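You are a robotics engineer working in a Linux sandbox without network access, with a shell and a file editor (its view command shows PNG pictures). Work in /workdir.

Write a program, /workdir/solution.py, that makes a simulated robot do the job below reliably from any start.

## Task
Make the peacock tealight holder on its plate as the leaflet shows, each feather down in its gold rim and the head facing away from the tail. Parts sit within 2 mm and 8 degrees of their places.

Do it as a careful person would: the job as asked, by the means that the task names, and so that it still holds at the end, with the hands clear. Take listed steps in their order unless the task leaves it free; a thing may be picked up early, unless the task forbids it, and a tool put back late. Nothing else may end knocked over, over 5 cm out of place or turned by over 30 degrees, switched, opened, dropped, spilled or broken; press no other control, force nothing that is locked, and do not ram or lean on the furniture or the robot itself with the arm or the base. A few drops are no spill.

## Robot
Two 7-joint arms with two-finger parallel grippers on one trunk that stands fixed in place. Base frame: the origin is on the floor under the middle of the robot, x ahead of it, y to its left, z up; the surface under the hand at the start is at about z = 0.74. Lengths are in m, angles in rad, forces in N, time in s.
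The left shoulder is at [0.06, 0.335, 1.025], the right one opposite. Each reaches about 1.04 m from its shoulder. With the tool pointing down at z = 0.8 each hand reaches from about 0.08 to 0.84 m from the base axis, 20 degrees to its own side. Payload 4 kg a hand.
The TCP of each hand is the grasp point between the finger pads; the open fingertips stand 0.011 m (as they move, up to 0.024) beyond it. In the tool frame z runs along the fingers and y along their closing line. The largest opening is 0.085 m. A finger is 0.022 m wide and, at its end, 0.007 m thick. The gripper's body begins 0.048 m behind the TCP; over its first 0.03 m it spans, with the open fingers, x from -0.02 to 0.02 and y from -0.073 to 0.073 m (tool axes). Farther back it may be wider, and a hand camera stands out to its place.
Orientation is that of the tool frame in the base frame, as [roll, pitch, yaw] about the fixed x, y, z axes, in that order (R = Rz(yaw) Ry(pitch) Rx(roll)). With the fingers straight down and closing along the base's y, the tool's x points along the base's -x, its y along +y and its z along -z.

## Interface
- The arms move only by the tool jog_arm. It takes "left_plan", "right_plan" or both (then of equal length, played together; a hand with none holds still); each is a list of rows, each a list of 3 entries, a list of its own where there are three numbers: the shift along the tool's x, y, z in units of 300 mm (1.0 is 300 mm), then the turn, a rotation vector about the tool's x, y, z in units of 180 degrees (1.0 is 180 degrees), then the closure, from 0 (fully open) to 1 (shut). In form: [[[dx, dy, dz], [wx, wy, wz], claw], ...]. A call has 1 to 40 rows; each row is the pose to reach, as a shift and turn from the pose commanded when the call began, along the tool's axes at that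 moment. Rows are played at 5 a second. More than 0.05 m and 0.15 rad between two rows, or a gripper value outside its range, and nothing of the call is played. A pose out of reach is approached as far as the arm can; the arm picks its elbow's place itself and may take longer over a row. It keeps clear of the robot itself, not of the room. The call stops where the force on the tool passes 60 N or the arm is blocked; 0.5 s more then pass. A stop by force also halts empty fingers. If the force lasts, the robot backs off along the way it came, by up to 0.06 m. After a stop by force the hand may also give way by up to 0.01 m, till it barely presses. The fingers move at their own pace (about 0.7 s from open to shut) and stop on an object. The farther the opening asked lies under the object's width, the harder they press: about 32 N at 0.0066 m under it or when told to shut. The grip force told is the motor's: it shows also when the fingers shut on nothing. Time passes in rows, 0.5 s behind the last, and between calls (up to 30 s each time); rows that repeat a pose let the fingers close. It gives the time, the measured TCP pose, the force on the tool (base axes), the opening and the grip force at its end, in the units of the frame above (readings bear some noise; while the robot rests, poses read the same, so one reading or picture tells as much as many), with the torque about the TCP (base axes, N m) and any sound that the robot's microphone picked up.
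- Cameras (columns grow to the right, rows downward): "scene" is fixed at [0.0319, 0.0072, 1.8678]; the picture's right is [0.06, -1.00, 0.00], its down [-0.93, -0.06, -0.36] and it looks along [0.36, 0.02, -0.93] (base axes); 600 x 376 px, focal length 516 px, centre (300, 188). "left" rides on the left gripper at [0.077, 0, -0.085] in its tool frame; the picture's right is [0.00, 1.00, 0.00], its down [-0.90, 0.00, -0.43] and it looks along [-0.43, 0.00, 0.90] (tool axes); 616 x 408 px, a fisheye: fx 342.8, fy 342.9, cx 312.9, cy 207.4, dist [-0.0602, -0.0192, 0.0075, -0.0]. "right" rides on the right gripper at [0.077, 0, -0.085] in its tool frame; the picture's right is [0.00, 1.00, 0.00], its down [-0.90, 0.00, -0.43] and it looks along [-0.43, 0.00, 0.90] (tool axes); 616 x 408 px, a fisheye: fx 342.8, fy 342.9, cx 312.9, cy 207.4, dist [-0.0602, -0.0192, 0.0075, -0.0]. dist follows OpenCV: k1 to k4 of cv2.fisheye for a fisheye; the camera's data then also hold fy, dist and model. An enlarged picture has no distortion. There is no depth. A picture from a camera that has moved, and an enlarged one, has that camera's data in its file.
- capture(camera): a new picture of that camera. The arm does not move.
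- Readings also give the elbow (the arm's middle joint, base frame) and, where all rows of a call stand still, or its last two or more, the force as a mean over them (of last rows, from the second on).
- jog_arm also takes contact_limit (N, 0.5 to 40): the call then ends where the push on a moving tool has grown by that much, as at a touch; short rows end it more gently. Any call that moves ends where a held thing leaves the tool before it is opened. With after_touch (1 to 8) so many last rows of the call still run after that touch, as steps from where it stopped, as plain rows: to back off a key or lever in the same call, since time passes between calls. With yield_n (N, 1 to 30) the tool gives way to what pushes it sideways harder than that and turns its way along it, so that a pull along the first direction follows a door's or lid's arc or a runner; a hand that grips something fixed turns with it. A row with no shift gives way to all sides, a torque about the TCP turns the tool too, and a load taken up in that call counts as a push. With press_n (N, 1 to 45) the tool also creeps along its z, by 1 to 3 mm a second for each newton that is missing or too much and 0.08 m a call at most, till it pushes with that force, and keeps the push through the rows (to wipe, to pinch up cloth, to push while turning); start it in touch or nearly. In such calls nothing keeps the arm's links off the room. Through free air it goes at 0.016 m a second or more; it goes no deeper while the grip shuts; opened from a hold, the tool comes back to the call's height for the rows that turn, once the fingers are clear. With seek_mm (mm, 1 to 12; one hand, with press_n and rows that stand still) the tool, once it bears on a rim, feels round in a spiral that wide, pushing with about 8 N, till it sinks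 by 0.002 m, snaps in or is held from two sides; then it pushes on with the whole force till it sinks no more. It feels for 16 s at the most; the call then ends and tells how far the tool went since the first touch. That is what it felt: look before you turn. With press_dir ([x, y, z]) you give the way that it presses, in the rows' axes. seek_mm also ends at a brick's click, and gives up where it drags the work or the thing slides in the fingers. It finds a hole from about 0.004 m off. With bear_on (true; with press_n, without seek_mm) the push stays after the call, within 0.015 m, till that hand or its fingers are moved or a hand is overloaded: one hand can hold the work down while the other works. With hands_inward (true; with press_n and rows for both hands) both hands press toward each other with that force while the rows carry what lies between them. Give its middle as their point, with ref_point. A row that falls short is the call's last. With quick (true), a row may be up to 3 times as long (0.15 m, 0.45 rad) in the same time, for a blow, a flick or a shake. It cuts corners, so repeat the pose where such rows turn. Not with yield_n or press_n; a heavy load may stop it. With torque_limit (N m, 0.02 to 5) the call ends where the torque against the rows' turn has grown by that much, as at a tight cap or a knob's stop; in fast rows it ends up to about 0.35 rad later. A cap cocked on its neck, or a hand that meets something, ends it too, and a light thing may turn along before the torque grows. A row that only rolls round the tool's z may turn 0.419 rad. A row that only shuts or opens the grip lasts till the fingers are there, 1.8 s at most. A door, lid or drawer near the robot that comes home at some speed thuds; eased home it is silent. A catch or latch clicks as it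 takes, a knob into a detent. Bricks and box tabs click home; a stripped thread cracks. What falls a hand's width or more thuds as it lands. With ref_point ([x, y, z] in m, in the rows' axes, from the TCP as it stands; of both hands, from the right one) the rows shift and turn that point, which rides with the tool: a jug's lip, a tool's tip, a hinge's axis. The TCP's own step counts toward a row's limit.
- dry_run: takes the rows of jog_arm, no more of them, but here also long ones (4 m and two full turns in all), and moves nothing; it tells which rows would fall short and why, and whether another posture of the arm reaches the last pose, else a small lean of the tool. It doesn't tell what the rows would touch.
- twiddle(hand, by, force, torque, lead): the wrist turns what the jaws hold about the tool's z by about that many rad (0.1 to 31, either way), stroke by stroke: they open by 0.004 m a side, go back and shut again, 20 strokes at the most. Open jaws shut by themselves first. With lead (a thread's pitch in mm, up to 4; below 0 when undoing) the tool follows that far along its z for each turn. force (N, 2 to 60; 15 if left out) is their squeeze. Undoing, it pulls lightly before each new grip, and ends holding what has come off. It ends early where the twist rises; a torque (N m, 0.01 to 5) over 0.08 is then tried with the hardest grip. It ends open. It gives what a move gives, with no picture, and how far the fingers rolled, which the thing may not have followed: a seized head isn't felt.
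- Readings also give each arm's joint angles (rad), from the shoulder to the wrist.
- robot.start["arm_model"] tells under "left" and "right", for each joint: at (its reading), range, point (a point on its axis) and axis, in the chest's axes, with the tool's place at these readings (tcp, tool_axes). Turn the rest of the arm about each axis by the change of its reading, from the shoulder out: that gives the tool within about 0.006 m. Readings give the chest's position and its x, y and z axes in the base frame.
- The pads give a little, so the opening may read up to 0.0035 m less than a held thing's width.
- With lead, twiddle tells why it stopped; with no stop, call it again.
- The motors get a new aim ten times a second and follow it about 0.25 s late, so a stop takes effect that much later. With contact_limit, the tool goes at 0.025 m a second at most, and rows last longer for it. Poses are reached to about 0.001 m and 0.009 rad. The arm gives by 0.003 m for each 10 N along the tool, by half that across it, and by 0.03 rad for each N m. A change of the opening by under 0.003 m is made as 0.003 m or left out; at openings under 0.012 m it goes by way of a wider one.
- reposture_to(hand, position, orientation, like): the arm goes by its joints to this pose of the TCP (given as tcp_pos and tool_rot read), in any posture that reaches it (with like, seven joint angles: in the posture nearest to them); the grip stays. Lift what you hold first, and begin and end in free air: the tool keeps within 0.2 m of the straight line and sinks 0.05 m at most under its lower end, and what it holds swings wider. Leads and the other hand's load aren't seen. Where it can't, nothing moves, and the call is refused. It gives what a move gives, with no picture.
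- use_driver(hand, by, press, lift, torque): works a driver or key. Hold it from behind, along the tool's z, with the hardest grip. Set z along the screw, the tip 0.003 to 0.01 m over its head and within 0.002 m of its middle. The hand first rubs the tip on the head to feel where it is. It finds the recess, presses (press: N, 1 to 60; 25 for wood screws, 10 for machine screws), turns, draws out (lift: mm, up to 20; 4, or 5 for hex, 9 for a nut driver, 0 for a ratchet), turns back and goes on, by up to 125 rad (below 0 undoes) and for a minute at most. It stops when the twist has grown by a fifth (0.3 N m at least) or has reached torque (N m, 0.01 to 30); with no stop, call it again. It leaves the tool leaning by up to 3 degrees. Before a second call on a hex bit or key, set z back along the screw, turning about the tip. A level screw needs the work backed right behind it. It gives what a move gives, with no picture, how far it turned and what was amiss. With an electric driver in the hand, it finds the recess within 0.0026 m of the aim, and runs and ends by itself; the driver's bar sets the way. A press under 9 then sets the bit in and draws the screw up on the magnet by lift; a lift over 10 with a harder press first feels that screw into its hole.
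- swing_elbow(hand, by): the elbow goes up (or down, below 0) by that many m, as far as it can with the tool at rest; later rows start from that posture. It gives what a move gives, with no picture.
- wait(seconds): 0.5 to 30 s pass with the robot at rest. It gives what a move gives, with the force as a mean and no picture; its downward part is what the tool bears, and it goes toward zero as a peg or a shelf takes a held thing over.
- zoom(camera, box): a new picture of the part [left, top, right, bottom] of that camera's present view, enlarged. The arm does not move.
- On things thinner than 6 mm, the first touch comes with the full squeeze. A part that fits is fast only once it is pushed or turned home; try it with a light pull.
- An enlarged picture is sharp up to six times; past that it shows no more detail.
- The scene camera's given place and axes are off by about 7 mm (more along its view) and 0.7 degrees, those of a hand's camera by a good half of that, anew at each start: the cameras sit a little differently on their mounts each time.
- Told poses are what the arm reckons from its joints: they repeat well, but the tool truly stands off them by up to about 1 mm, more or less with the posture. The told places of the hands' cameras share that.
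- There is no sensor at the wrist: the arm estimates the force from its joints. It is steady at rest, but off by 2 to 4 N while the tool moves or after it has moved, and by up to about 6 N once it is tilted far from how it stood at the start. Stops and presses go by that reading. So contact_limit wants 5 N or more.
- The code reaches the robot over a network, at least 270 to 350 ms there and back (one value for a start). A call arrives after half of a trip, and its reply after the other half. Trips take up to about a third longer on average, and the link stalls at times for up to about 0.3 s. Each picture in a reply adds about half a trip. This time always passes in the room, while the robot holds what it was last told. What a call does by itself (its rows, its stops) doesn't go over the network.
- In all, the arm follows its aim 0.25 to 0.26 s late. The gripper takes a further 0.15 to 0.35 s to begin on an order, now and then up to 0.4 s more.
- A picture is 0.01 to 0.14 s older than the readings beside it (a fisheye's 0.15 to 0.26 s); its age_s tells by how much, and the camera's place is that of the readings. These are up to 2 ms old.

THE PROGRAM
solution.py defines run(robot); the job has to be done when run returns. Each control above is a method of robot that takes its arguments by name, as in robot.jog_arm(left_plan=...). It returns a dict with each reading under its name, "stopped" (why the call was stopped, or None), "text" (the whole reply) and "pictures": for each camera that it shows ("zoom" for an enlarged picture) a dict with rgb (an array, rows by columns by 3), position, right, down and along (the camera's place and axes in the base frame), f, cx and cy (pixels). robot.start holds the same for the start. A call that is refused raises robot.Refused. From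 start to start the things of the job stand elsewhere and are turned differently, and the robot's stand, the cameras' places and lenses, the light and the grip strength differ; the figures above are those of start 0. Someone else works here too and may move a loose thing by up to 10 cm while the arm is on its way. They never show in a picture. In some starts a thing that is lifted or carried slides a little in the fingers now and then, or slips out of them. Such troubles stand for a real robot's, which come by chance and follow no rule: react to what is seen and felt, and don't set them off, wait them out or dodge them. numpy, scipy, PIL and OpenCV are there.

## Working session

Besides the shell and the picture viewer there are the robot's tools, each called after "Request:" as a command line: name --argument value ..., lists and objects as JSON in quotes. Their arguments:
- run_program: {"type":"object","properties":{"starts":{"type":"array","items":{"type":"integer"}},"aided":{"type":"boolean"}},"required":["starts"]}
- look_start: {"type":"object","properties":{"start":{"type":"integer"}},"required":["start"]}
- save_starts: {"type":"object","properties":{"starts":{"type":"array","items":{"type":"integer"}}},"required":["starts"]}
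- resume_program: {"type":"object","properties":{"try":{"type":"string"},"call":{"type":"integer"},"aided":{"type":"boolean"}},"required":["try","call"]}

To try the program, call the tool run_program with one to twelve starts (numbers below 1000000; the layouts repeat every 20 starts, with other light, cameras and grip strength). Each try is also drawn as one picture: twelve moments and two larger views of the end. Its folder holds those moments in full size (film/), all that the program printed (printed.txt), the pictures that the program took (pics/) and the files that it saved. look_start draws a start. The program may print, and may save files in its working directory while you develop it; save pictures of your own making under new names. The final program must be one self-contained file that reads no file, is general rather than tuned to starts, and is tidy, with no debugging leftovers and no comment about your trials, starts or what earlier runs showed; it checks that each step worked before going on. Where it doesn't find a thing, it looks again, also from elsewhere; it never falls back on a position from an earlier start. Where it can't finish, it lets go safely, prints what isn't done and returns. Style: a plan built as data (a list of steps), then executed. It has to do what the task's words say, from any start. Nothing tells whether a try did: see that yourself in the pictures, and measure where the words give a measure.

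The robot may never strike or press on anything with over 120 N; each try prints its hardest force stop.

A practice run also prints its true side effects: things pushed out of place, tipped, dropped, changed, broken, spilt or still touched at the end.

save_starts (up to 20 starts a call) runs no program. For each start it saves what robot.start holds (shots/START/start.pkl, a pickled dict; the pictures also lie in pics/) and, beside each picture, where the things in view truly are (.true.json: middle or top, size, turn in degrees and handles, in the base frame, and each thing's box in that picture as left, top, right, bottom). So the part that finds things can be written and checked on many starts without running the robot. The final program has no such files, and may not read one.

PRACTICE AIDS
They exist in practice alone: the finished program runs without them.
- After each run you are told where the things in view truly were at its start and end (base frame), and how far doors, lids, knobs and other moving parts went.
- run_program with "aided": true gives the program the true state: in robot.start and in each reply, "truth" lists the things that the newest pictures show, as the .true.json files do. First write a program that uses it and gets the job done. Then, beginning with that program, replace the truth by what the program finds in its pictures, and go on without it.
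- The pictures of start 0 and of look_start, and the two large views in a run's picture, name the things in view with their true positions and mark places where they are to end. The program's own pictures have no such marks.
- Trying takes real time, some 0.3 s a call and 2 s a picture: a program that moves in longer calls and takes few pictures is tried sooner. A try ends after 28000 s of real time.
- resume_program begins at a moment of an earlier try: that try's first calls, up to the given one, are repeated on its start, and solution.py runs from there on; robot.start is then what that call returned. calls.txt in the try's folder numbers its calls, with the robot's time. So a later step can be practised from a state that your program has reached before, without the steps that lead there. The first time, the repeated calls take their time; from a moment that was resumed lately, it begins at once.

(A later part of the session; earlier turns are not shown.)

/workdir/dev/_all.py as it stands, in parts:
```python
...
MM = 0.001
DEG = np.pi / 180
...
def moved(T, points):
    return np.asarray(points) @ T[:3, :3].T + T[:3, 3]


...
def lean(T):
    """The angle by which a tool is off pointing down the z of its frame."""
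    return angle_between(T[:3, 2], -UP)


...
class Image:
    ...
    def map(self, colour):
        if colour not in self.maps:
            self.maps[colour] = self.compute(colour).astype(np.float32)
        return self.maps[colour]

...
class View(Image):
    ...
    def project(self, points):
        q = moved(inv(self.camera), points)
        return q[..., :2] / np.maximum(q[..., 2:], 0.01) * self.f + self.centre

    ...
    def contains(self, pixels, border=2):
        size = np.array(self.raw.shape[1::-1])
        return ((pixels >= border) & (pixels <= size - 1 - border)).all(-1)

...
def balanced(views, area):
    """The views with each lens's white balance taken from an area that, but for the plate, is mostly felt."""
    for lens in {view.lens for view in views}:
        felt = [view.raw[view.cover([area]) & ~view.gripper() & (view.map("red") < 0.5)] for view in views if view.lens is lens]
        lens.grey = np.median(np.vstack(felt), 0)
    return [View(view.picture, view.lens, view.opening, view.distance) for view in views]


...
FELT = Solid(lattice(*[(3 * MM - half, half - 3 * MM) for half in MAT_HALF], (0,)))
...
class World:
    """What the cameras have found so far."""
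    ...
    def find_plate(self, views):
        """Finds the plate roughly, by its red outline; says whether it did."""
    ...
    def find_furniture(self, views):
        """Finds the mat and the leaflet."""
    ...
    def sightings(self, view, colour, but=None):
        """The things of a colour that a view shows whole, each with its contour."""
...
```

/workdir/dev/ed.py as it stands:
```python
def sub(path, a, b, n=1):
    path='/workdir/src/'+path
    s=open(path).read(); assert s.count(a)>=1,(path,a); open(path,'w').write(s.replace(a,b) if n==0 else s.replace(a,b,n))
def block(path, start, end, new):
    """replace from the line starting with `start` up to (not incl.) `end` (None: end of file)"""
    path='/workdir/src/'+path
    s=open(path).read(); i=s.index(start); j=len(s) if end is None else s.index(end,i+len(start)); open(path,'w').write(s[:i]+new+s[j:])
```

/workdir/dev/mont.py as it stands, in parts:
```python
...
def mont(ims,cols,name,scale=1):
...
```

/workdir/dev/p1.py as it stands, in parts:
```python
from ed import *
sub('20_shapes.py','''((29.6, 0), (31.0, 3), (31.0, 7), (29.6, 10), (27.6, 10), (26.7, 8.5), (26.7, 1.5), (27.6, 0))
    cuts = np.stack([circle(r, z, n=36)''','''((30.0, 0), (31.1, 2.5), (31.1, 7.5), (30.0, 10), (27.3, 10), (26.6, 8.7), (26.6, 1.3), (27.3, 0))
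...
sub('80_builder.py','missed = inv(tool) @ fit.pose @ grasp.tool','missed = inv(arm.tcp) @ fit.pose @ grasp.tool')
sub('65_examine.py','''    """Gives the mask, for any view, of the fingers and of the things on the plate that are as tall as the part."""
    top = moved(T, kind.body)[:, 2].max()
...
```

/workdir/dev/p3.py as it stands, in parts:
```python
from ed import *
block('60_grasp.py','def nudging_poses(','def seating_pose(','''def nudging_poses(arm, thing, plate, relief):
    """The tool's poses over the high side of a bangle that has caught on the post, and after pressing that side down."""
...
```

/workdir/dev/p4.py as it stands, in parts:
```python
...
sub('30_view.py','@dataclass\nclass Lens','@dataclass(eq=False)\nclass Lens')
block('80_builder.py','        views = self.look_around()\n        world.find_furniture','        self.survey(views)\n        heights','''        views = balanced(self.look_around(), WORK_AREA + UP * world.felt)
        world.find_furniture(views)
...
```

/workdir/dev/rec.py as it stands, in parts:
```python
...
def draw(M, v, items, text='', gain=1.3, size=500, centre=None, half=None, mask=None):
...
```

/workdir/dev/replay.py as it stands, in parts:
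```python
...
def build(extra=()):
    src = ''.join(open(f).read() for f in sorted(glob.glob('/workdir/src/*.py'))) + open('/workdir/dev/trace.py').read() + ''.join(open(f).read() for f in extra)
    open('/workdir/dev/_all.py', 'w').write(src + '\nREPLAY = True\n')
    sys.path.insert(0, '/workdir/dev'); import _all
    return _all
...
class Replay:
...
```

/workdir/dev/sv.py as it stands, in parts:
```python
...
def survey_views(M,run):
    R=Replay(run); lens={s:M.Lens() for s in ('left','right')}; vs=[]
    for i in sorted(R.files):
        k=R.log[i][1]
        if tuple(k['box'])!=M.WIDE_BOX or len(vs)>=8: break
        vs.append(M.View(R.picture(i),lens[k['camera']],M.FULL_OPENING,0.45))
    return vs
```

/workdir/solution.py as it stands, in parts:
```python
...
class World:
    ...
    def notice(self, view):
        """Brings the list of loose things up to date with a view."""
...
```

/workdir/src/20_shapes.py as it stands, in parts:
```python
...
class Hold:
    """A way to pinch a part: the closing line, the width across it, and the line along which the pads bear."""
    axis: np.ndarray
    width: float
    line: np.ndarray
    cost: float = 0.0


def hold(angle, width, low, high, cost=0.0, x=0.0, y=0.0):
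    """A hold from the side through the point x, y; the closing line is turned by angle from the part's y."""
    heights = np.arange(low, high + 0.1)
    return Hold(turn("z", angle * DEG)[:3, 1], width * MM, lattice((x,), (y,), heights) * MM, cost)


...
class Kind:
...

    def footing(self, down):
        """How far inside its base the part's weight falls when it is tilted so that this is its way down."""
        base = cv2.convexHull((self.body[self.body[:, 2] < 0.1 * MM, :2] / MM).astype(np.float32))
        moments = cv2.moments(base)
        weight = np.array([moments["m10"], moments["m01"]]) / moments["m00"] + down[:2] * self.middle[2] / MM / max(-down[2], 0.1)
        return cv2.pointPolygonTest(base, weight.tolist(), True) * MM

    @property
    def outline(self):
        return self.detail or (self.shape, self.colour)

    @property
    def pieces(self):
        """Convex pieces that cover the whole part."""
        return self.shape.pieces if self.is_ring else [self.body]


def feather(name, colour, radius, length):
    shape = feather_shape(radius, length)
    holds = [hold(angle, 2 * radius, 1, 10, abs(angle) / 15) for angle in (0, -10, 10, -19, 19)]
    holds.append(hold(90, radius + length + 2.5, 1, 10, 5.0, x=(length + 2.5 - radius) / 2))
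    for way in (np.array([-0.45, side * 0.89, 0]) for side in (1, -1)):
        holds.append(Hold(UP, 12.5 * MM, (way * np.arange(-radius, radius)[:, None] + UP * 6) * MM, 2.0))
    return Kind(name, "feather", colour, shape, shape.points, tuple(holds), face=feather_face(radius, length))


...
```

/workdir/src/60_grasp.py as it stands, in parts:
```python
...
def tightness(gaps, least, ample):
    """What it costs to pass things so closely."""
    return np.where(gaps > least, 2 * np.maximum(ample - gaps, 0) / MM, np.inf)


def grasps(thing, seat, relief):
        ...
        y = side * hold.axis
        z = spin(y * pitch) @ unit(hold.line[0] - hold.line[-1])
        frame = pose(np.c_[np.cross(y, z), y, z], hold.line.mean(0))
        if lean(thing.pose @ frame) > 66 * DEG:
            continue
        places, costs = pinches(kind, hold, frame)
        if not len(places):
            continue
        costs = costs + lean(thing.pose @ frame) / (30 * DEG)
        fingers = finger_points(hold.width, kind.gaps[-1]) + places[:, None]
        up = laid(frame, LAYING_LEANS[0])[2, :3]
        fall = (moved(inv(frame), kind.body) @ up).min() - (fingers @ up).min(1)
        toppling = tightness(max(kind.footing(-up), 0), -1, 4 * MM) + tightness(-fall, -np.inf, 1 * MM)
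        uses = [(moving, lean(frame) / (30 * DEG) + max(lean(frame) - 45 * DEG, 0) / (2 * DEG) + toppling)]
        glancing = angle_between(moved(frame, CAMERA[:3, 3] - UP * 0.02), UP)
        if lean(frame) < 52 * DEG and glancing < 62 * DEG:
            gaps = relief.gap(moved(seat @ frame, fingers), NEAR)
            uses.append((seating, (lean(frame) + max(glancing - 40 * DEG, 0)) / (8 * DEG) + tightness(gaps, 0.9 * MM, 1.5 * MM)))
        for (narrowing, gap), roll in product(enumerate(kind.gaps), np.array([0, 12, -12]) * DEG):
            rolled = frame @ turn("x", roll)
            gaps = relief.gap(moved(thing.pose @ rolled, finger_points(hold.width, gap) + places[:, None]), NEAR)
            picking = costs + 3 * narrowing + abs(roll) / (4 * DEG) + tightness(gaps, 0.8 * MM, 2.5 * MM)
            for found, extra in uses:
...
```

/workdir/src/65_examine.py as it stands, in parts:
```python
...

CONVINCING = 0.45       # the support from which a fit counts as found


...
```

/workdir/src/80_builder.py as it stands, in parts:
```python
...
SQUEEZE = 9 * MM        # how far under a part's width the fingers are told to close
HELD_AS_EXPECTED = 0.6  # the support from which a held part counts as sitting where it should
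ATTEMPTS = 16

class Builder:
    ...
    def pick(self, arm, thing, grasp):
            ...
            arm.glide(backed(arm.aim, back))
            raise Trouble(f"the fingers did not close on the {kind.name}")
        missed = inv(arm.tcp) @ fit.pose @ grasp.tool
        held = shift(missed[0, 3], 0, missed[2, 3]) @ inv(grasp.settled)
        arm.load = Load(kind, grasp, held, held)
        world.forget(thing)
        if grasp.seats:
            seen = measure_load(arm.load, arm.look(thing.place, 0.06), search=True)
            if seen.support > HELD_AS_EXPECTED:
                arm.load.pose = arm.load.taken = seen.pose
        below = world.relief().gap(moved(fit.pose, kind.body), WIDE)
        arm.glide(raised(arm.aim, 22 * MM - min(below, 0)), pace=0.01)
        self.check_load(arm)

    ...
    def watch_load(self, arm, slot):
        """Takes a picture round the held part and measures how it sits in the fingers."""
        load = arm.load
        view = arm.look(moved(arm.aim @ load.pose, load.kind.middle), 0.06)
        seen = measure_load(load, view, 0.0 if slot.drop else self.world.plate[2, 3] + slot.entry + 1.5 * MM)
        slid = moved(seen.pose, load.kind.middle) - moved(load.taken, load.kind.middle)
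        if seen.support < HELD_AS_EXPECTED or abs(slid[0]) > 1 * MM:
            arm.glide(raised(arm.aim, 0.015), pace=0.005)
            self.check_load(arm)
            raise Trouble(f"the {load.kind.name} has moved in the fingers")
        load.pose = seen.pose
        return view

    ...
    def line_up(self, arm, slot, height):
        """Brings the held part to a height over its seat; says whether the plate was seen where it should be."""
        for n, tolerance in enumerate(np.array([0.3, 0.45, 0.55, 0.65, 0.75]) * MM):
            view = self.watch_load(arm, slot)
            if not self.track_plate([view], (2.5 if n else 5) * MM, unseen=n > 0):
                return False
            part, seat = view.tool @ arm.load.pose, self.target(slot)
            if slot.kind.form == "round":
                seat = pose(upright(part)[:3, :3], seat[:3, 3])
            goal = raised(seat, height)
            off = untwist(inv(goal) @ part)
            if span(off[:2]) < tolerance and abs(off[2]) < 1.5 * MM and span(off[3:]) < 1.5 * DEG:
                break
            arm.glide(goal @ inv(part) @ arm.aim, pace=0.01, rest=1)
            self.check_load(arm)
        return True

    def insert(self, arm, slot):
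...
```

```bash
cd /workdir/dev && cat rec.py t8.py sv.py s3.py ed.py tw.sh; ls /workdir; ls /workdir/runs 2>/dev/null | tail -20
```

```text
"""rec.py run...: replays tries with their own program and stores light records of all align calls in runs/X/aligns.pkl"""
import sys, importlib.util, pickle; sys.path.insert(0,'/workdir/dev')
from replay import *
def record(run):
    spec = importlib.util.spec_from_file_location('old', f'/workdir/runs/{run}/solution.py'); M = importlib.util.module_from_spec(spec); sys.modules['old']=M; spec.loader.exec_module(M); M.REPLAY = True
    R = Replay(run); A = []; B = []; f = M.align; pic = R.picture
    R.picture = lambda i: dict(pic(i), index=i)
    def g(*a, **k):
        r = f(*a, **k); m = a[0]; w = B[0].world; arm = B[0].arm
        ms = [m, getattr(m, 'shape', None), getattr(getattr(m, 'shape', None), 'shape', None)]
        kind = [q.name for q in M.PARTS if any(x is y and x is not None for x in ms for y in (q.outline[0], q.shape, getattr(q, 'face', None)))]
        fr = sys._getframe(1); who = [fr.f_code.co_name]
        while fr.f_back and len(who) < 10: fr = fr.f_back; who.append(fr.f_code.co_name)
        A.append(dict(run=run, call=R.i, who=[n for n in who if n not in ('g', '<listcomp>', '<genexpr>', 'best_of', 'fit', 'align')], kind=kind[0] if kind else None, colour=a[1], start=a[3], reach=a[4], give=k.get('give', a[5] if len(a) > 5 else None),
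                      views=[(v.picture['index'], v.lens.mount, v.lens.grey, v.lens.lift, v.opening, v.distance) for v in a[2]], pose=r.pose, support=r.support, count=r.expected,
                      matrix=getattr(m, 'matrix', None), plate=w.plate, table=w.table, seated={str(s): T for s, T in w.seated.items()},
                      load=arm.load and (arm.load.kind.name, arm.load.pose, arm.load.grasp.hold.width)))
        return r
    M.align = g
    init = M.Builder.__init__
    def keep(s, r): init(s, r); B.append(s)
    M.Builder.__init__ = keep
    try: M.run(R)
    except End as e: print('replay:', e)
    pickle.dump(A, open(f'/workdir/runs/{run}/aligns.pkl', 'wb'))
RS = {}
def aligns(*runs): return [a for run in runs for a in pickle.load(open(f'/workdir/runs/{run}/aligns.pkl', 'rb'))]
def replay_of(a):
    if a['run'] not in RS: RS[a['run']] = Replay(a['run'])
    return RS[a['run']]
def views(M, a): return [M.View(replay_of(a).picture(i), M.Lens(m, g, l), o, d) for i, m, g, l, o, d in a['views']]
def kind_of(M, a): return next(k for k in M.PARTS if k.name == a['kind'])
def true_near(a, p):
    ts = replay_of(a).log[a['call']-1][2].get('truth') or []
    ts = ts.get('things') if isinstance(ts, dict) else ts
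    ts = [t for t in ts if (a['kind'] or 'plate').split()[-1] in t['name']]
    return min(ts, key=lambda t: np.linalg.norm(np.array(t['centre'])-p)) if ts else None
def draw(M, v, items, text='', gain=1.3, size=500, centre=None, half=None, mask=None):
    im = np.clip(255*(v.raw/255.)**(1/gain), 0, 255).astype(np.uint8)
    if mask is not None: im[mask] = im[mask]*0.7+(0, 0, 60)
    x0 = y0 = 0
    if centre is not None:
        c = np.round(v.project(centre)).astype(int); r = int(half/np.linalg.norm(centre-v.eye)*v.f)
        im = cv2.getRectSubPix(im, (2*r+1, 2*r+1), (float(c[0]), float(c[1]))); x0, y0 = c-r
    sc = size/im.shape[1]; im = cv2.resize(im, None, fx=sc, fy=sc, interpolation=cv2.INTER_CUBIC if sc > 1 else cv2.INTER_AREA)
    for (model, T), col in zip(items, ((0, 255, 255), (255, 255, 0), (255, 0, 255))):
        pts = model.outline(v, T)[0] if hasattr(model, 'outline') else model
        for p in (v.project(M.moved(T, pts))-(x0, y0)+.5)*sc-.5:
            if abs(p).max() < 5000: cv2.circle(im, tuple(np.round(p*16).astype(int)), 12, col, -1, cv2.LINE_AA, 4)
    cv2.putText(im, text, (3, 16), 0, 0.55, (255, 255, 255), 2)
    return im
if __name__ == '__main__':
    for run in sys.argv[1:]: record(run)
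from replay import *
M=build()
import time
R=Replay('019_start0',52); B=[]
init=M.Builder.__init__
def keep(s,r): init(s,r); B.append(s)
M.Builder.__init__=keep
M.execute=lambda b,p: (_ for _ in ()).throw(End('x'))
try: M.run(R)
except End as e: print(e)
b=B[0]; w=b.world; print(M.rpy(w.plate), len(w.things))
w.things=[]
for a in b.arms:
    a.aim=a.tcp=M.PARKING[a.side]; a.joints=a.chain.solve(a.aim); a.opening=.085
for kind,slot,p in ((M.GREEN,M.PLAN[0],(.22,.34)),(M.TEAL,M.PLAN[5],(.24,.28)),(M.TEAL,M.PLAN[5],(.23,.42)),(M.PURPLE_BANGLE,M.PLAN[12],(.22,-.35)),(M.PURPLE_BANGLE,M.PLAN[12],(.2,-.1)),(M.HEAD,M.PLAN[17],(.25,-.4)),(M.CUP,M.PLAN[15],(.23,-.3)),(M.BLUE,M.PLAN[9],(.2,.05))):
    out=''
    for yaw in range(0,360,45):
        T=M.shift(*p,w.ground(np.r_[p,0]))@M.turn('z',yaw*M.DEG); t=M.Thing(kind,M.moved(T,kind.middle),T); w.things=[t]
        arm,g=b.choose_grasp(t,slot)
        if g is None: out+=' none'; continue
        try: M.route(arm,M.backed(T@g.tool,M.standoff(kind,g)),w.relief()); ok=''
        except M.Trouble: ok='!'
        out+=f" {arm.side[0]}{'S' if g.seats else 'm'}{M.lean(T@g.tool)/M.DEG:.0f}{ok}"
    rel=w.relief(); v=[a.side[0]+str(len(tl)) for tl in((0.,),(.3,-.3,.6,-.6)) for a in b.arms if M.viewpoints(a,t.place,((.48,.26),(.12,-.26)),.21,rel,None,tl)]
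    print(kind.name,p,out,v)
"""survey views of recorded tries"""
from rec import *
import glob,os,re
def survey_runs():
    out={}
    for d in sorted(glob.glob('/workdir/runs/*')):
        if os.path.exists(d+'/log.pkl') and int(os.path.basename(d)[:3])>=12: out[int(d.split('start')[1])]=os.path.basename(d)
    return out
def survey_views(M,run):
    R=Replay(run); lens={s:M.Lens() for s in ('left','right')}; vs=[]
    for i in sorted(R.files):
        k=R.log[i][1]
        if tuple(k['box'])!=M.WIDE_BOX or len(vs)>=8: break
        vs.append(M.View(R.picture(i),lens[k['camera']],M.FULL_OPENING,0.45))
    return vs
from sv import *
M=build()
for s,run in survey_runs().items():
    vs=survey_views(M,run); w=M.World()
    vs=M.balanced(vs,M.WORK_AREA+M.UP*w.felt); g0=[vs[0].lens.grey,vs[-1].lens.grey]
    f=M.match; sc=[]
    def g(*a): r=f(*a); sc.append(round(r[1],2)); return r
    M.match=g
    w.find_furniture(vs); vs=M.balanced(vs,M.moved(w.mat,M.FELT.points)); w.find_furniture(vs); w.find_plate(vs); M.match=f
    old=re.findall(r'grey (.*)',open(f'/workdir/runs/{run}/trace.txt').read())
    print(s,g0[0],g0[1],vs[0].lens.grey,vs[-1].lens.grey,re.findall(r'\d{3}',old[0]) if old else '',sc,M.rpy(w.mat)[[0,1,5]])
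def sub(path, a, b, n=1):
    path='/workdir/src/'+path
    s=open(path).read(); assert s.count(a)>=1,(path,a); open(path,'w').write(s.replace(a,b) if n==0 else s.replace(a,b,n))
def block(path, start, end, new):
    """replace from the line starting with `start` up to (not incl.) `end` (None: end of file)"""
    path='/workdir/src/'+path
    s=open(path).read(); i=s.index(start); j=len(s) if end is None else s.index(end,i+len(start)); open(path,'w').write(s[:i]+new+s[j:])
#!/bin/bash
# tw.sh run from to [width]: all trace lines in a range of calls
grep -v "^      " /workdir/runs/$1/trace.txt | awk -F'[][ ]+' -v a=$2 -v b=$3 '$2>=a && $2<=b' | grep -v "insert TROUBLE\|attempt TROUBLE\|calibrate\|survey" | sed 's/  */ /g; s/small green feather/green/g; s/large \(teal\|blue\) feather/\1/g; s/examine \(\w*\).*->/ex \1/; s/measure_load/ml/; s/track_plate/tp/' | cut -c1-${4:-150}
build.sh
dev
ov.py
pics
runs
shots
solution.py
src
start0
016_start1
016_start2
016_start4
017_start1
017_start11
017_start2
018_start0
018_start3
018_start4
018_start5
019_start0
019_start10
019_start4
019_start7
020_start0
020_start12
020_start15
020_start16
020_start6
020_start9
```

```bash
cd /workdir/dev && cat replay.py mont.py && python - <<'E'
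from ed import *
sub('20_shapes.py','''    line: np.ndarray
    cost: float = 0.0
''','''    line: np.ndarray
    cost: float = 0.0
    fussy: float = 0.0      # the cost of each degree by which the tool comes at it from off that line
''')
sub('20_shapes.py','''UP * 6) * MM, 2.0))''','''UP * 6) * MM, 2.0, fussy=0.5))''')
block('20_shapes.py','    def footing(self, down):','    @property\n    def outline','')
sub('60_grasp.py','''        costs = costs + lean(thing.pose @ frame) / (30 * DEG)
''','''        costs = costs + hold.fussy * abs(pitch) / DEG + lean(thing.pose @ frame) / (30 * DEG)
''')
sub('60_grasp.py','''        toppling = tightness(max(kind.footing(-up), 0), -1, 4 * MM) + tightness(-fall, -np.inf, 1 * MM)
        uses = [(moving, lean(frame) / (30 * DEG) + max(lean(frame) - 45 * DEG, 0) / (2 * DEG) + toppling)]
''','''        toppling = max(lean(frame) - 45 * DEG, 0) / (2 * DEG) + tightness(-fall, -np.inf, 1 * MM)
        uses = [(moving, lean(frame) / (30 * DEG) + toppling)]
''')
sub('80_builder.py','''                self.watch_load(arm, slot)
                return True
''','''                return True
''')
sub('80_builder.py','''HELD_AS_EXPECTED = 0.6  # the support from which a held part counts as sitting where it should
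''','')
sub('80_builder.py','if seen.support > HELD_AS_EXPECTED:','if seen.support > CERTAIN:')
sub('80_builder.py','if seen.support < HELD_AS_EXPECTED or','if seen.support < CONVINCING or')
sub('65_examine.py','''CONVINCING = 0.45       # the support from which a fit counts as found
''','''CONVINCING, CERTAIN = 0.45, 0.6     # the support from which a fit is believed, and from which it overrules what was expected
''')
E
cat > s4.py <<'E'
from sv import *
from mont import mont
M=build()
ims=[]
for run,p in (('020_start9',(0.478,-0.174,0.76)),('020_start15',(0.55,-0.508,0.76))):
    vs=survey_views(M,run); w=M.World()
    vs=M.balanced(vs,M.WORK_AREA+M.UP*w.felt); w.find_furniture(vs); vs=M.balanced(vs,M.moved(w.mat,M.FELT.points)); w.find_furniture(vs); w.find_plate(vs)
    tr=Replay(run).log[0][2].get('truth')
    print(run,[ (t['name'],t['centre']) for t in (tr if isinstance(tr,list) else tr['things']) if 'cup' in t['name']] if tr else None)
    for v in vs:
        c=v.project(np.array(p))
        if v.contains(c,10):
            m=v.map('gold')>0.5
            ims.append(draw(M,v,[],run,size=240,centre=np.array(p),half=0.06,gain=1))
            ims.append(draw(M,v,[],'',size=240,centre=np.array(p),half=0.06,gain=1,mask=m))
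            print([(t.kind.name,t.place) for t,c in w.sightings(v,'gold')])
mont(ims,6,'m.png')
E
python s4.py
```

```text
"""replay(run, stop): runs the present program on a recorded try's replies."""
import sys, glob, os, pickle, cv2, numpy as np
def build(extra=()):
    src = ''.join(open(f).read() for f in sorted(glob.glob('/workdir/src/*.py'))) + open('/workdir/dev/trace.py').read() + ''.join(open(f).read() for f in extra)
    open('/workdir/dev/_all.py', 'w').write(src + '\nREPLAY = True\n')
    sys.path.insert(0, '/workdir/dev'); import _all
    return _all
class End(BaseException): pass
class Replay:
    class Refused(Exception): pass
    def __init__(s, run, stop=10**9):
        D = pickle.load(open(f'/workdir/runs/{run}/log.pkl', 'rb')); s.start, s.log, s.i, s.stop = D['start'], D['log'], 0, stop
        files = sorted(glob.glob(f'/workdir/runs/{run}/pics/*_zoom.png'), key=lambda f: int(os.path.basename(f).split('_')[0]))
        s.files = dict(zip([i for i, l in enumerate(s.log) if l[0] == 'zoom'], files))
    def picture(s, i):
        return dict(s.log[i][2]['pictures']['zoom'], rgb=cv2.imread(s.files[i])[..., ::-1].copy())
    def __getattr__(s, name):
        def call(**k):
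            if s.i >= min(s.stop, len(s.log)): raise End('end')
            n, kk, r = s.log[s.i]
            if n != name: raise End(f'diverged at {s.i}: {name} for {n}')
            if isinstance(r, str): s.i += 1; raise s.Refused(r)
            if n == 'zoom': r = dict(r, pictures={'zoom': s.picture(s.i)})
            s.i += 1
            return r
        return call
import numpy as np, cv2, pickle, sys
from PIL import Image
def mont(ims,cols,name,scale=1):
    h=max(i.shape[0] for i in ims); w=max(i.shape[1] for i in ims)
    rows=(len(ims)+cols-1)//cols
    M=np.zeros((rows*h,cols*w,3),np.uint8)
    for k,i in enumerate(ims):
        M[k//cols*h:k//cols*h+i.shape[0],k%cols*w:k%cols*w+i.shape[1]]=i
    if scale!=1: M=cv2.resize(M,None,fx=scale,fy=scale,interpolation=cv2.INTER_AREA if scale<1 else cv2.INTER_CUBIC)
    Image.fromarray(M).save('/workdir/pics/'+name)
020_start9 [('candle cup', [0.478, -0.174, 0.761])]
[('candle cup', array([ 0.5, -0.2,  0.8]))]
[('gold bangle', array([ 0.3, -0.3,  0.7]))]
[('candle cup', array([ 0.5, -0.2,  0.8])), ('gold bangle', array([ 0.3, -0.3,  0.7]))]
[('candle cup', array([ 0.5, -0.2,  0.8])), ('gold bangle', array([ 0.3, -0.3,  0.8]))]
[('candle cup', array([ 0.5, -0.2,  0.8])), ('gold bangle', array([ 0.3, -0.3,  0.8]))]
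[('candle cup', array([ 0.5, -0.2,  0.8])), ('gold bangle', array([ 0.3, -0.3,  0.8]))]
020_start15 [('candle cup', [0.55, -0.508, 0.759])]
[('candle cup', array([ 0.6, -0.5,  0.7]))]
[('candle cup', array([ 0.6, -0.5,  0.7]))]
[('candle cup', array([ 0.6, -0.5,  0.7])), ('gold bangle', array([ 0.3, -0.4,  0.8]))]
[('candle cup', array([ 0.6, -0.5,  0.7])), ('gold bangle', array([ 0.3, -0.4,  0.8]))]
[('candle cup', array([ 0.6, -0.5,  0.7])), ('gold bangle', array([ 0.3, -0.4,  0.8]))]
```

```bash
cd /workdir/dev && for r in 020_start9 020_start15; do echo $r; grep -n "cup" /workdir/runs/$r/trace.txt | cut -c1-200 | head -24; done; sed -n 1,24p /workdir/runs/020_start9/trace.txt | cut -c1-160
```

```text
020_start9
17:      candle cup [ 477.3 -176.3  758. ] s0.80 n5
64:[ 132    327] examine right candle cup [ 477.8 -173.3  758.5] s0.80 n1 -> candle cup [ 479.1 -173.3  751.5   -0.    -0.     0.3] s0.82 n1 mid [ 479.1 -173.3  761.3] TRUE candle cup [ 478. -174.  76
93:[ 192    413] examine right candle cup [ 478.  -173.1  758.5] s0.80 n1 -> candle cup [ 479.3 -173.6  751.5   -0.     0.     9.8] s0.81 n1 mid [ 479.3 -173.6  761.7] TRUE candle cup [ 478. -174.  76
122:[ 252    499] examine right candle cup [ 477.9 -172.9  758.5] s0.80 n1 -> candle cup [ 479.3 -173.3  751.5   -0.     0.     3.1] s0.82 n1 mid [ 479.3 -173.3  761.4] TRUE candle cup [ 478. -174.  7
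155:[ 316    589] examine right candle cup [ 478.5 -172.7  758.5] s0.80 n1 -> candle cup [ 479.4 -172.9  751.5   -0.     0.    60.7] s0.82 n1 mid [ 479.4 -172.9  760.6] TRUE candle cup [ 479. -174.  7
197:[ 403    716] examine right candle cup [ 478.1 -172.8  758.5] s0.80 n1 -> candle cup [ 479.7 -173.2  751.5   -0.    -0.     7.9] s0.81 n1 mid [ 479.7 -173.2  761.3] TRUE candle cup [ 479. -173.  7
230:[ 469    811] examine right candle cup [ 478.4 -172.6  758.5] s0.80 n1 -> candle cup [ 480.1 -172.7  751.5   -0.     0.    -4.2] s1.00 n1 mid [ 480.1 -172.7  761.5] TRUE candle cup [ 479. -173.  7
020_start15
16:      candle cup [ 557.1 -509.8  747. ] s0.80 n5
329:[ 636   1178] examine right candle cup [ 556.6 -510.1  747.3] s0.80 n6 -> None  
330:[ 641   1184] examine right candle cup [ 554.8 -505.5  747.3] s0.80 n1 -> None  
331:[ 646   1191] examine right candle cup [ 553.  -501.5  747.3] s0.80 n1 -> None  
332:[ 651   1197] examine right candle cup [ 554.  -504.9  747.3] s0.80 n1 -> None  
333:[ 656   1203] examine right candle cup [ 553.4 -504.6  747.3] s0.80 n1 -> None  
334:[ 661   1209] examine right candle cup [ 553.8 -504.6  747.3] s0.80 n1 -> None  
335:[ 666   1215] examine right candle cup [ 554.  -504.7  747.3] s0.80 n1 -> None  
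336:[ 671   1222] examine right candle cup [ 553.8 -504.6  747.3] s0.80 n1 -> None  
339:      candle cup [ 555.  -508.9  747.3] s0.80 n5
347:[ 698   1287] examine right candle cup [ 555.  -508.9  747.3] s0.80 n5 -> None  
348:[ 703   1294] examine right candle cup [ 554.7 -507.7  747.3] s0.80 n1 -> None  
349:[ 708   1299] examine right candle cup [ 554.6 -507.8  747.3] s0.80 n1 -> None  
350:[ 713   1305] examine right candle cup [ 555.  -507.8  747.3] s0.80 n1 -> None  
351:[ 718   1312] examine right candle cup [ 554.5 -507.7  747.3] s0.80 n1 -> None  
352:[ 723   1319] examine right candle cup [ 554.4 -510.8  747.3] s0.80 n1 -> None  
353:[ 728   1326] examine right candle cup [ 554.8 -507.7  747.3] s0.80 n1 -> None  
354:[ 733   1332] examine right candle cup [ 554.3 -510.6  747.3] s0.80 n1 -> None  
357:      candle cup [ 554.5 -509.7  747.3] s0.80 n5
365:[ 753   1396] attempt TROUBLE no candle cup was found
366:[ 760   1410] examine right candle cup [ 554.5 -509.7  747.3] s0.80 n5 -> None  
367:[ 765   1417] examine right candle cup [ 554.6 -507.8  747.3] s0.80 n1 -> None  
368:[ 770   1424] examine right candle cup [ 555.  -507.8  747.3] s0.80 n1 -> None  
369:[ 775   1431] examine right candle cup [ 554.8 -509.9  747.3] s0.80 n1 -> None  
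[  20     80] survey plate [448.  24. 763.   0.   0.   0.] mat [445.2  28.8 751.    0.    0.   -0.3] leaflet [624.4  25.4 740.    0.   -0.    0. ] grey [array([
      small green feather [593.3 329.5 758. ] s0.80 n5
      small green feather [389.  372.9 758. ] s0.80 n4
      small green feather [384.2 267.6 758. ] s0.80 n5
      small green feather [306.4 389.4 747. ] s0.80 n4
      small green feather [270.3 108.5 747. ] s0.80 n5
      large teal feather [656.5 282.7 747. ] s0.80 n4
      large teal feather [538.3 403.6 747. ] s0.80 n4
      large teal feather [483.1 270.2 758. ] s0.80 n6
      large teal feather [378.  326.6 758. ] s0.80 n5
      large blue feather [581.6 267.6 758. ] s0.80 n5
      large blue feather [496.9 338.2 758. ] s0.80 n5
      large blue feather [333.3 247.2 758. ] s0.80 n5
      purple bangle [317.9   7.5 758. ] s0.80 n3
      peacock head [ 559.5 -354.8  747. ] s0.80 n2
      purple bangle [ 417.6 -265.5  758. ] s0.80 n7
      candle cup [ 477.3 -176.3  758. ] s0.80 n5
      tealight [ 617.2 -228.2  747. ] s0.80 n4
      wooden stand [ 543.2 -259.9  758. ] s0.80 n5
      wooden stand [ 536.2 -308.4  758. ] s0.80 n4
      wooden stand [ 313.2 -299.1  758. ] s0.80 n1
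      purple bangle [289.8 -12.6 747. ] s0.80 n4
      gold bangle [ 289.6 -319.9  758. ] s0.80 n5
      peacock head [ 543.  -307.3  758. ] s0.80 n4
```

View /workdir/pics/m.png

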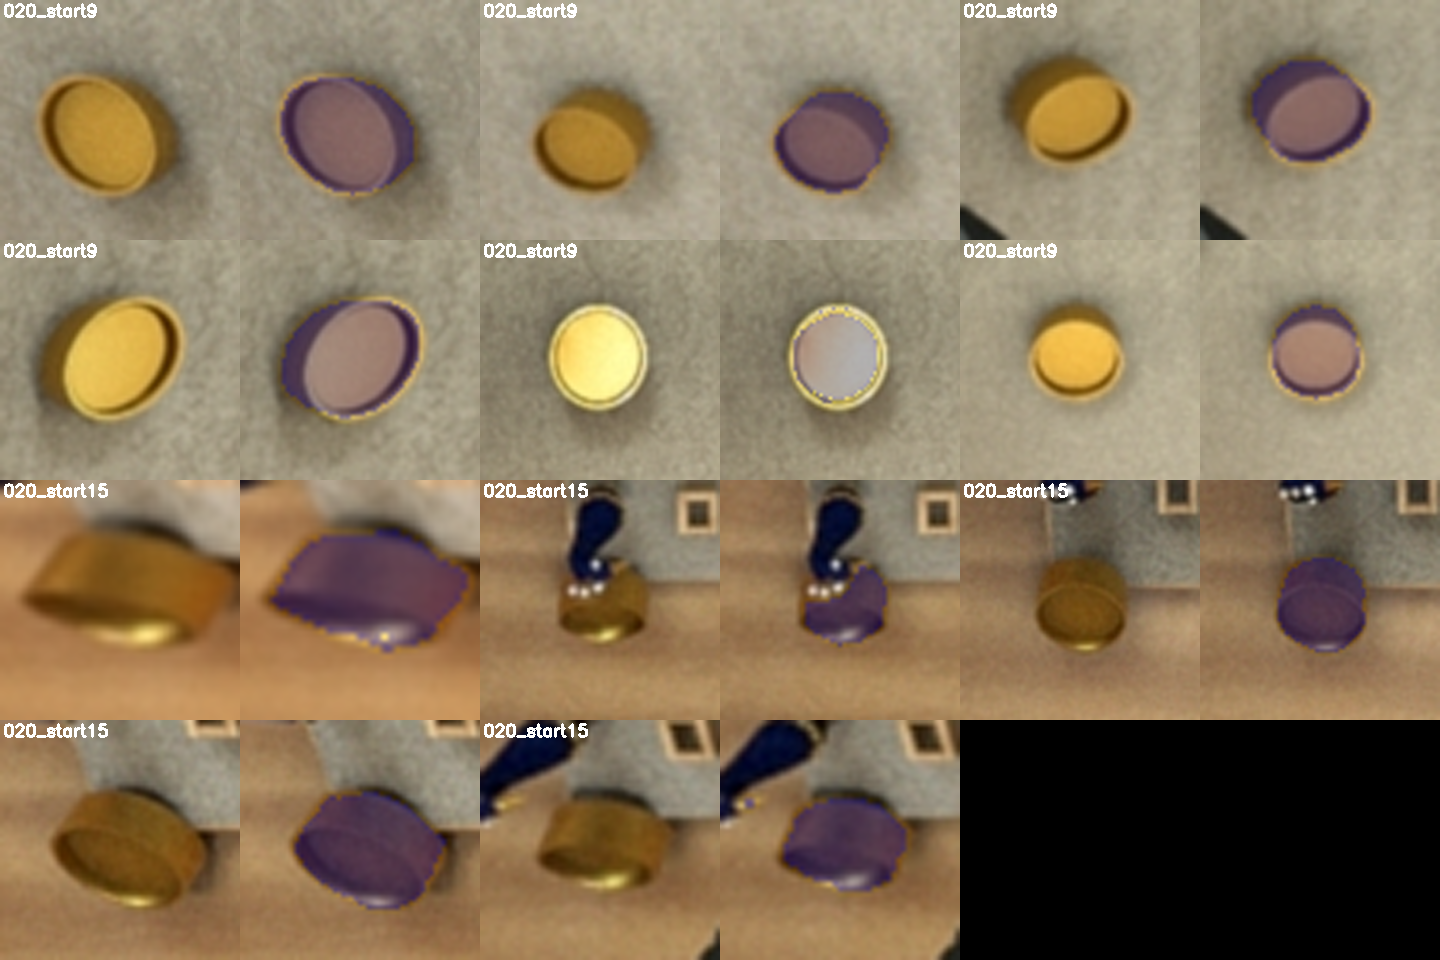

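```bash
cd /workdir/dev && ./tw.sh 020_start9 100 200 190 | head -70; ./tw.sh 020_start15 1040 1400 170 | grep -v "ex right None" | head -50
```

```text
[ 106 291] ml s1.00 d[-0.4 -0.2] yaw-1.3 mid [-3.9 -0.2 22.9] TRUE small green [-4.2 1. 23.3] yaw-1 tilt0 
[ 107 293] pick opening 14.4 F 38.2 load [ -0.2 0.1 28.8 -180. 0. -178.7] 
[ 109 296] ml s1.00 d[-0.1 -0. ] yaw-0.3 mid [-4. -0.3 22.9] TRUE small green [-3.8 0.8 23. ] yaw-1 tilt0 
[ 109 296] tp True s0.95/197 d[ 0.1 0.3 -0. 0. 0. -0. ] 
[ 111 298] ml s1.00 d[-0.1 -0. ] yaw-0.8 mid [-4. -0.3 22.9] TRUE small green [-4. 0.5 23.7] yaw-2 tilt0 
[ 111 298] tp True s0.93/164 d[-0.1 -0. -0. 0. 0. 0. ] 
[ 111 298] line_up True off [ 0.1 0.1 6.4 -0.3 -0.2 -0.5] aim-tcp [ 0.1 -0.3 -0.2] 
[ 113 301] ml s0.00 d[-0. 0.] yaw0.0 mid [-3.9 -0.2 22.9] TRUE small green [-4.6 1. 23.1] yaw-2 tilt0 
[ 117 308] STOPPED jog_arm stopped in row 4 (right hand): the force on the tool changed by as much as was asked; the commanded pose now lies on the row's line, as far along as the tool got
[ 118 309] STOPPED jog_arm stopped in row 4 (right hand): the force on the tool changed by as much as was asked; the commanded pose now lies on the row's line, as far along as the tool got
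[ 121 314] lay_down green [ 460.1 -167. 772.6 -0.1 -0.1 103.6] s0.80 n2 
[ 127 320] ex right green [ 460.4 -166.5 771.6 -0.3 -0.2 104.4] s0.92 n1 mid [ 459.4 -162.9 777.5] TRUE small green [ 458. -163. 778.] yaw-76 tilt0 
[ 132 327] ex right candle cup [ 479.1 -173.3 751.5 -0. -0. 0.3] s0.82 n1 mid [ 479.1 -173.3 761.3] TRUE candle cup [ 478. -174. 761.] yaw-84 tilt0 
[ 132 327] choose_grasp right w16 gap3.5 lean0 cost-1.8 [ 0. 0. 28.7 180. 0. 180. ] tool [ 460.3 -166.6 800.4 -179.7 0.2 -75.6] 
[ 139 338] ml s1.00 d[-0.1 -0.1] yaw1.2 mid [-4.1 -0.1 22.6] TRUE small green [-3.8 0.9 22. ] yaw1 tilt3 
[ 140 340] pick opening 14.9 F 28.4 load [ -0.4 0.2 28.5 -180. 0. 178.8] 
[ 142 342] ml s1.00 d[-0. -0.] yaw0.5 mid [-4.1 -0.1 22.6] TRUE small green [-3.2 0.7 21.3] yaw0 tilt3 
[ 142 342] tp True s0.92/204 d[-0.1 -0.2 -0. 0. 0. -0.1] 
[ 144 345] ml s1.00 d[ 0. -0.] yaw0.7 mid [-4.1 -0.2 22.6] TRUE small green [-3. 0.7 21.8] yaw1 tilt3 
[ 144 345] tp True s0.96/172 d[-0. 0.3 -0. 0. 0. 0. ] 
[ 144 345] line_up True off [ 0. 0. 6.9 0.2 -0. 0.3] aim-tcp [ 0.1 -0.2 -0.3] 
[ 146 347] ml s0.00 d[-0. -0.] yaw0.0 mid [-4.1 -0.1 22.6] TRUE small green [-3.1 0.8 22.4] yaw1 tilt3 
[ 153 360] lay_down green [ 400.1 -167.8 751.9 0.2 -0. 104.2] s0.80 n2 
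[ 159 366] ex right green [ 400. -168.9 751.5 0. 0. 102.9] s0.96 n1 mid [ 399.2 -165.3 756.8] TRUE small green [ 398. -166. 757.] yaw-77 tilt0 
[ 159 366] choose_grasp right w16 gap3.5 lean0 cost-1.8 [ 0. 0. 28.7 180. 0. 180. ] tool [ 400. -168.9 780.3 180. -0. -77.1] 
[ 166 378] ml s1.00 d[-0.5 -0.2] yaw0.5 mid [-4.5 -0.2 22.5] TRUE small green [-4.6 0.6 23.1] yaw-2 tilt1 
[ 167 380] pick opening 14.9 F 22.8 load [ -0.8 0.3 28.4 -180. 0. 179.5] 
[ 169 382] ml s0.88 d[-0.1 -0.2] yaw-2.7 mid [-4.6 -0.5 22.5] TRUE small green [-4.9 0.4 23.2] yaw-1 tilt1 
[ 169 382] tp True s0.98/205 d[-0.1 -0.1 -0. 0. 0. 0. ] 
[ 171 385] ml s0.89 d[-0. -0.2] yaw-2.6 mid [-4.6 -0.5 22.5] TRUE small green [-4.9 0.7 23.4] yaw-1 tilt1 
[ 171 385] tp True s0.96/171 d[ 0.3 -0. -0. 0. 0. 0. ] 
[ 171 385] line_up True off [-0.2 -0.2 6.4 0. 0.1 0.1] aim-tcp [-0.2 0.2 -0. ] 
[ 173 387] ml s0.00 d[ 0. -0.] yaw-0.0 mid [-4.5 -0.2 22.5] TRUE small green [-4.8 1. 23.1] yaw-1 tilt1 
[ 177 394] STOPPED jog_arm stopped in row 4 (right hand): the force on the tool changed by as much as was asked; the commanded pose now lies on the row's line, as far along as the tool got
[ 178 396] STOPPED jog_arm stopped in row 3 (right hand): the force on the tool changed by as much as was asked; the commanded pose now lies on the row's line, as far along as the tool got
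[ 181 400] lay_down green [ 460.1 -167.1 772.4 0. 0.1 104.1] s0.80 n2 
[ 187 407] ex right green [ 459.7 -166.9 772. 0.7 -0.4 104.7] s0.92 n1 mid [ 458.9 -163.3 777.9] TRUE small green [ 458. -164. 778.] yaw-75 tilt0 
[ 192 413] ex right candle cup [ 479.3 -173.6 751.5 -0. 0. 9.8] s0.81 n1 mid [ 479.3 -173.6 761.7] TRUE candle cup [ 478. -174. 761.] yaw-84 tilt0 
[ 192 413] choose_grasp right w16 gap3.5 lean0 cost-1.8 [ 0. 0. 28.7 180. 0. 180. ] tool [ 460.1 -167. 800.7 179.3 0.4 -75.3] 
[ 199 425] ml s1.00 d[-0.5 -0. ] yaw3.0 mid [-4.3 -0. 22.5] TRUE small green [-4.7 1.3 22.6] yaw0 tilt3 
[ 200 427] pick opening 14.9 F 27.2 load [ -0.6 0.2 28.4 -180. 0. 177. ] 
[1063 2013] tp True s0.91/386 d[ 1.4 0.7 0. 0. -0. 0.3] 
[1063 2013] refind_plate [ 433.4 -131.3 763.3 0. -0. 0.3] 
[1125 2135] tp True s0.91/384 d[ 1.5 0.5 0. 0. -0. 0.4] 
[1125 2135] refind_plate [ 433.5 -131.5 763.3 0. -0. 0.4] 
[1187 2259] tp True s0.90/398 d[ 1.5 0.6 0. 0. -0. 0.4] 
[1187 2259] refind_plate [ 433.5 -131.4 763.3 0. -0. 0.4] 
[1249 2382] tp True s0.89/396 d[ 1.5 0.3 0. 0. -0. 0.4] 
[1249 2382] refind_plate [ 433.5 -131.7 763.3 0. -0. 0.4] 
[1311 2502] tp True s0.89/389 d[ 1.6 0.5 0. 0. -0. 0.3] 
[1311 2502] refind_plate [ 433.6 -131.5 763.3 0. -0. 0.3] 
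[1373 2620] tp True s0.90/393 d[ 1.5 0.4 0. 0. -0. 0.3] 
[1373 2620] refind_plate [ 433.5 -131.6 763.3 0. -0. 0.3] 
```

```bash
cd /workdir/dev && cat > n1.py <<'E'
"""n1.py run...: things that notice() dropped although they are truly there"""
import sys, importlib.util
from rec import *
from mont import mont
ims=[]
for run in sys.argv[1:]:
    spec = importlib.util.spec_from_file_location('old', f'/workdir/runs/{run}/solution.py'); M = importlib.util.module_from_spec(spec); sys.modules['old']=M; spec.loader.exec_module(M); M.REPLAY = True
    R=Replay(run,800); f=M.World.notice
    def g(w,v):
        before=list(w.things); f(w,v)
        for t in before:
            if not any(t is o for o in w.things):
                ts=R.log[R.i-1][2].get('truth') or []; ts=ts.get('things') if isinstance(ts,dict) else ts
                near=[q for q in ts if np.linalg.norm((np.array(q['centre'])-t.place)[:2])<0.02 and t.kind.name.split()[-1] in q['name']]
                print(run,R.i,t.kind.name,t.place*1000,'posed' if t.pose is not None else '', t.sightings,'REAL' if near else '')
                if near and len(ims)<24:
                    ims.append(draw(M,v,[],f'{run[4:]} {R.i}',size=240,centre=t.place,half=0.06,gain=1))
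                    ims.append(draw(M,v,[],'',size=240,centre=t.place,half=0.06,gain=1,mask=v.map(t.kind.colour)>0.5))
    M.World.notice=g
    try: M.run(R)
    except End as e: print(e)
if ims: mont(ims,6,'m.png')
E
time python n1.py 020_start9 020_start0 020_start6 2>&1 | cut -c1-150 | tail -70
```

```text
small green feather in inner rim 1: the fingers did not close on the small green feather
small green feather in inner rim 1: the small green feather has moved in the fingers
020_start9 99 candle cup [ 477.3 -176.3  758. ]  5 REAL
small green feather in inner rim 1: the small green feather has moved in the fingers
small green feather in inner rim 1: the small green feather has moved in the fingers
020_start9 159 candle cup [ 479.1 -173.3  761.3] posed 1 REAL
small green feather in inner rim 1: the small green feather has moved in the fingers
small green feather in inner rim 1: the small green feather has moved in the fingers
020_start9 219 candle cup [ 479.3 -173.6  761.7] posed 1 REAL
small green feather in inner rim 1: the small green feather has moved in the fingers
small green feather in inner rim 1: the small green feather has moved in the fingers
020_start9 283 candle cup [ 479.3 -173.3  761.4] posed 1 REAL
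small green feather in inner rim 1: the small green feather has moved in the fingers
small green feather in inner rim 1: the small green feather has moved in the fingers
small green feather in inner rim 1: the small green feather has moved in the fingers
020_start9 370 candle cup [ 479.4 -172.9  760.6] posed 2 REAL
small green feather in inner rim 1: the small green feather has moved in the fingers
small green feather in inner rim 1: the small green feather has moved in the fingers
020_start9 432 candle cup [ 479.7 -173.2  761.3] posed 1 REAL
small green feather in inner rim 1: the small green feather has moved in the fingers
020_start9 481 large teal feather [514.1 371.6 758. ]  1 
small green feather in inner rim 2: the small green feather has moved in the fingers
020_start9 665 purple bangle [317.9   7.5 758. ]  3 
calls 800 sim 1588 cpu 56 real 55
end
020_start0 49 tealight [232.8 -48.4 747. ]  1 
020_start0 178 tealight [195.4 461.3 747. ]  1 
large teal feather in outer rim 7: the large teal feather has moved in the fingers
020_start0 507 gold bangle [ 398.4 -188.2  758. ]  1 
020_start0 676 tealight [230.8 -49.5 747.3]  1 
tealight in the cup: the tealight has moved in the fingers
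peacock head in its socket: the peacock head has moved in the fingers
calls 800 sim 1496 cpu 128 real 71
end
020_start6 45 wooden stand [ 585.3 -234.2  758. ]  1 
020_start6 45 gold bangle [ 338.3 -262.   747. ]  1 
020_start6 45 purple bangle [ 457.3 -281.3  758. ]  1 
020_start6 50 tealight [173.8 131.  747. ]  1 
020_start6 82 large blue feather [626.7 395.3 747. ]  1 
020_start6 505 tealight [ 488.  -146.5  758. ]  1 
020_start6 534 tealight [ 280.1 -213.   747. ]  1 
020_start6 594 tealight [ 597.7 -140.6  758. ]  6 REAL
peacock head in its socket: the peacock head has moved in the fingers
The peacock tealight holder is finished.
calls 750 sim 1318 cpu 192 real 63
real	3m10.603s
user	3m11.473s
sys	0m0.943s
```

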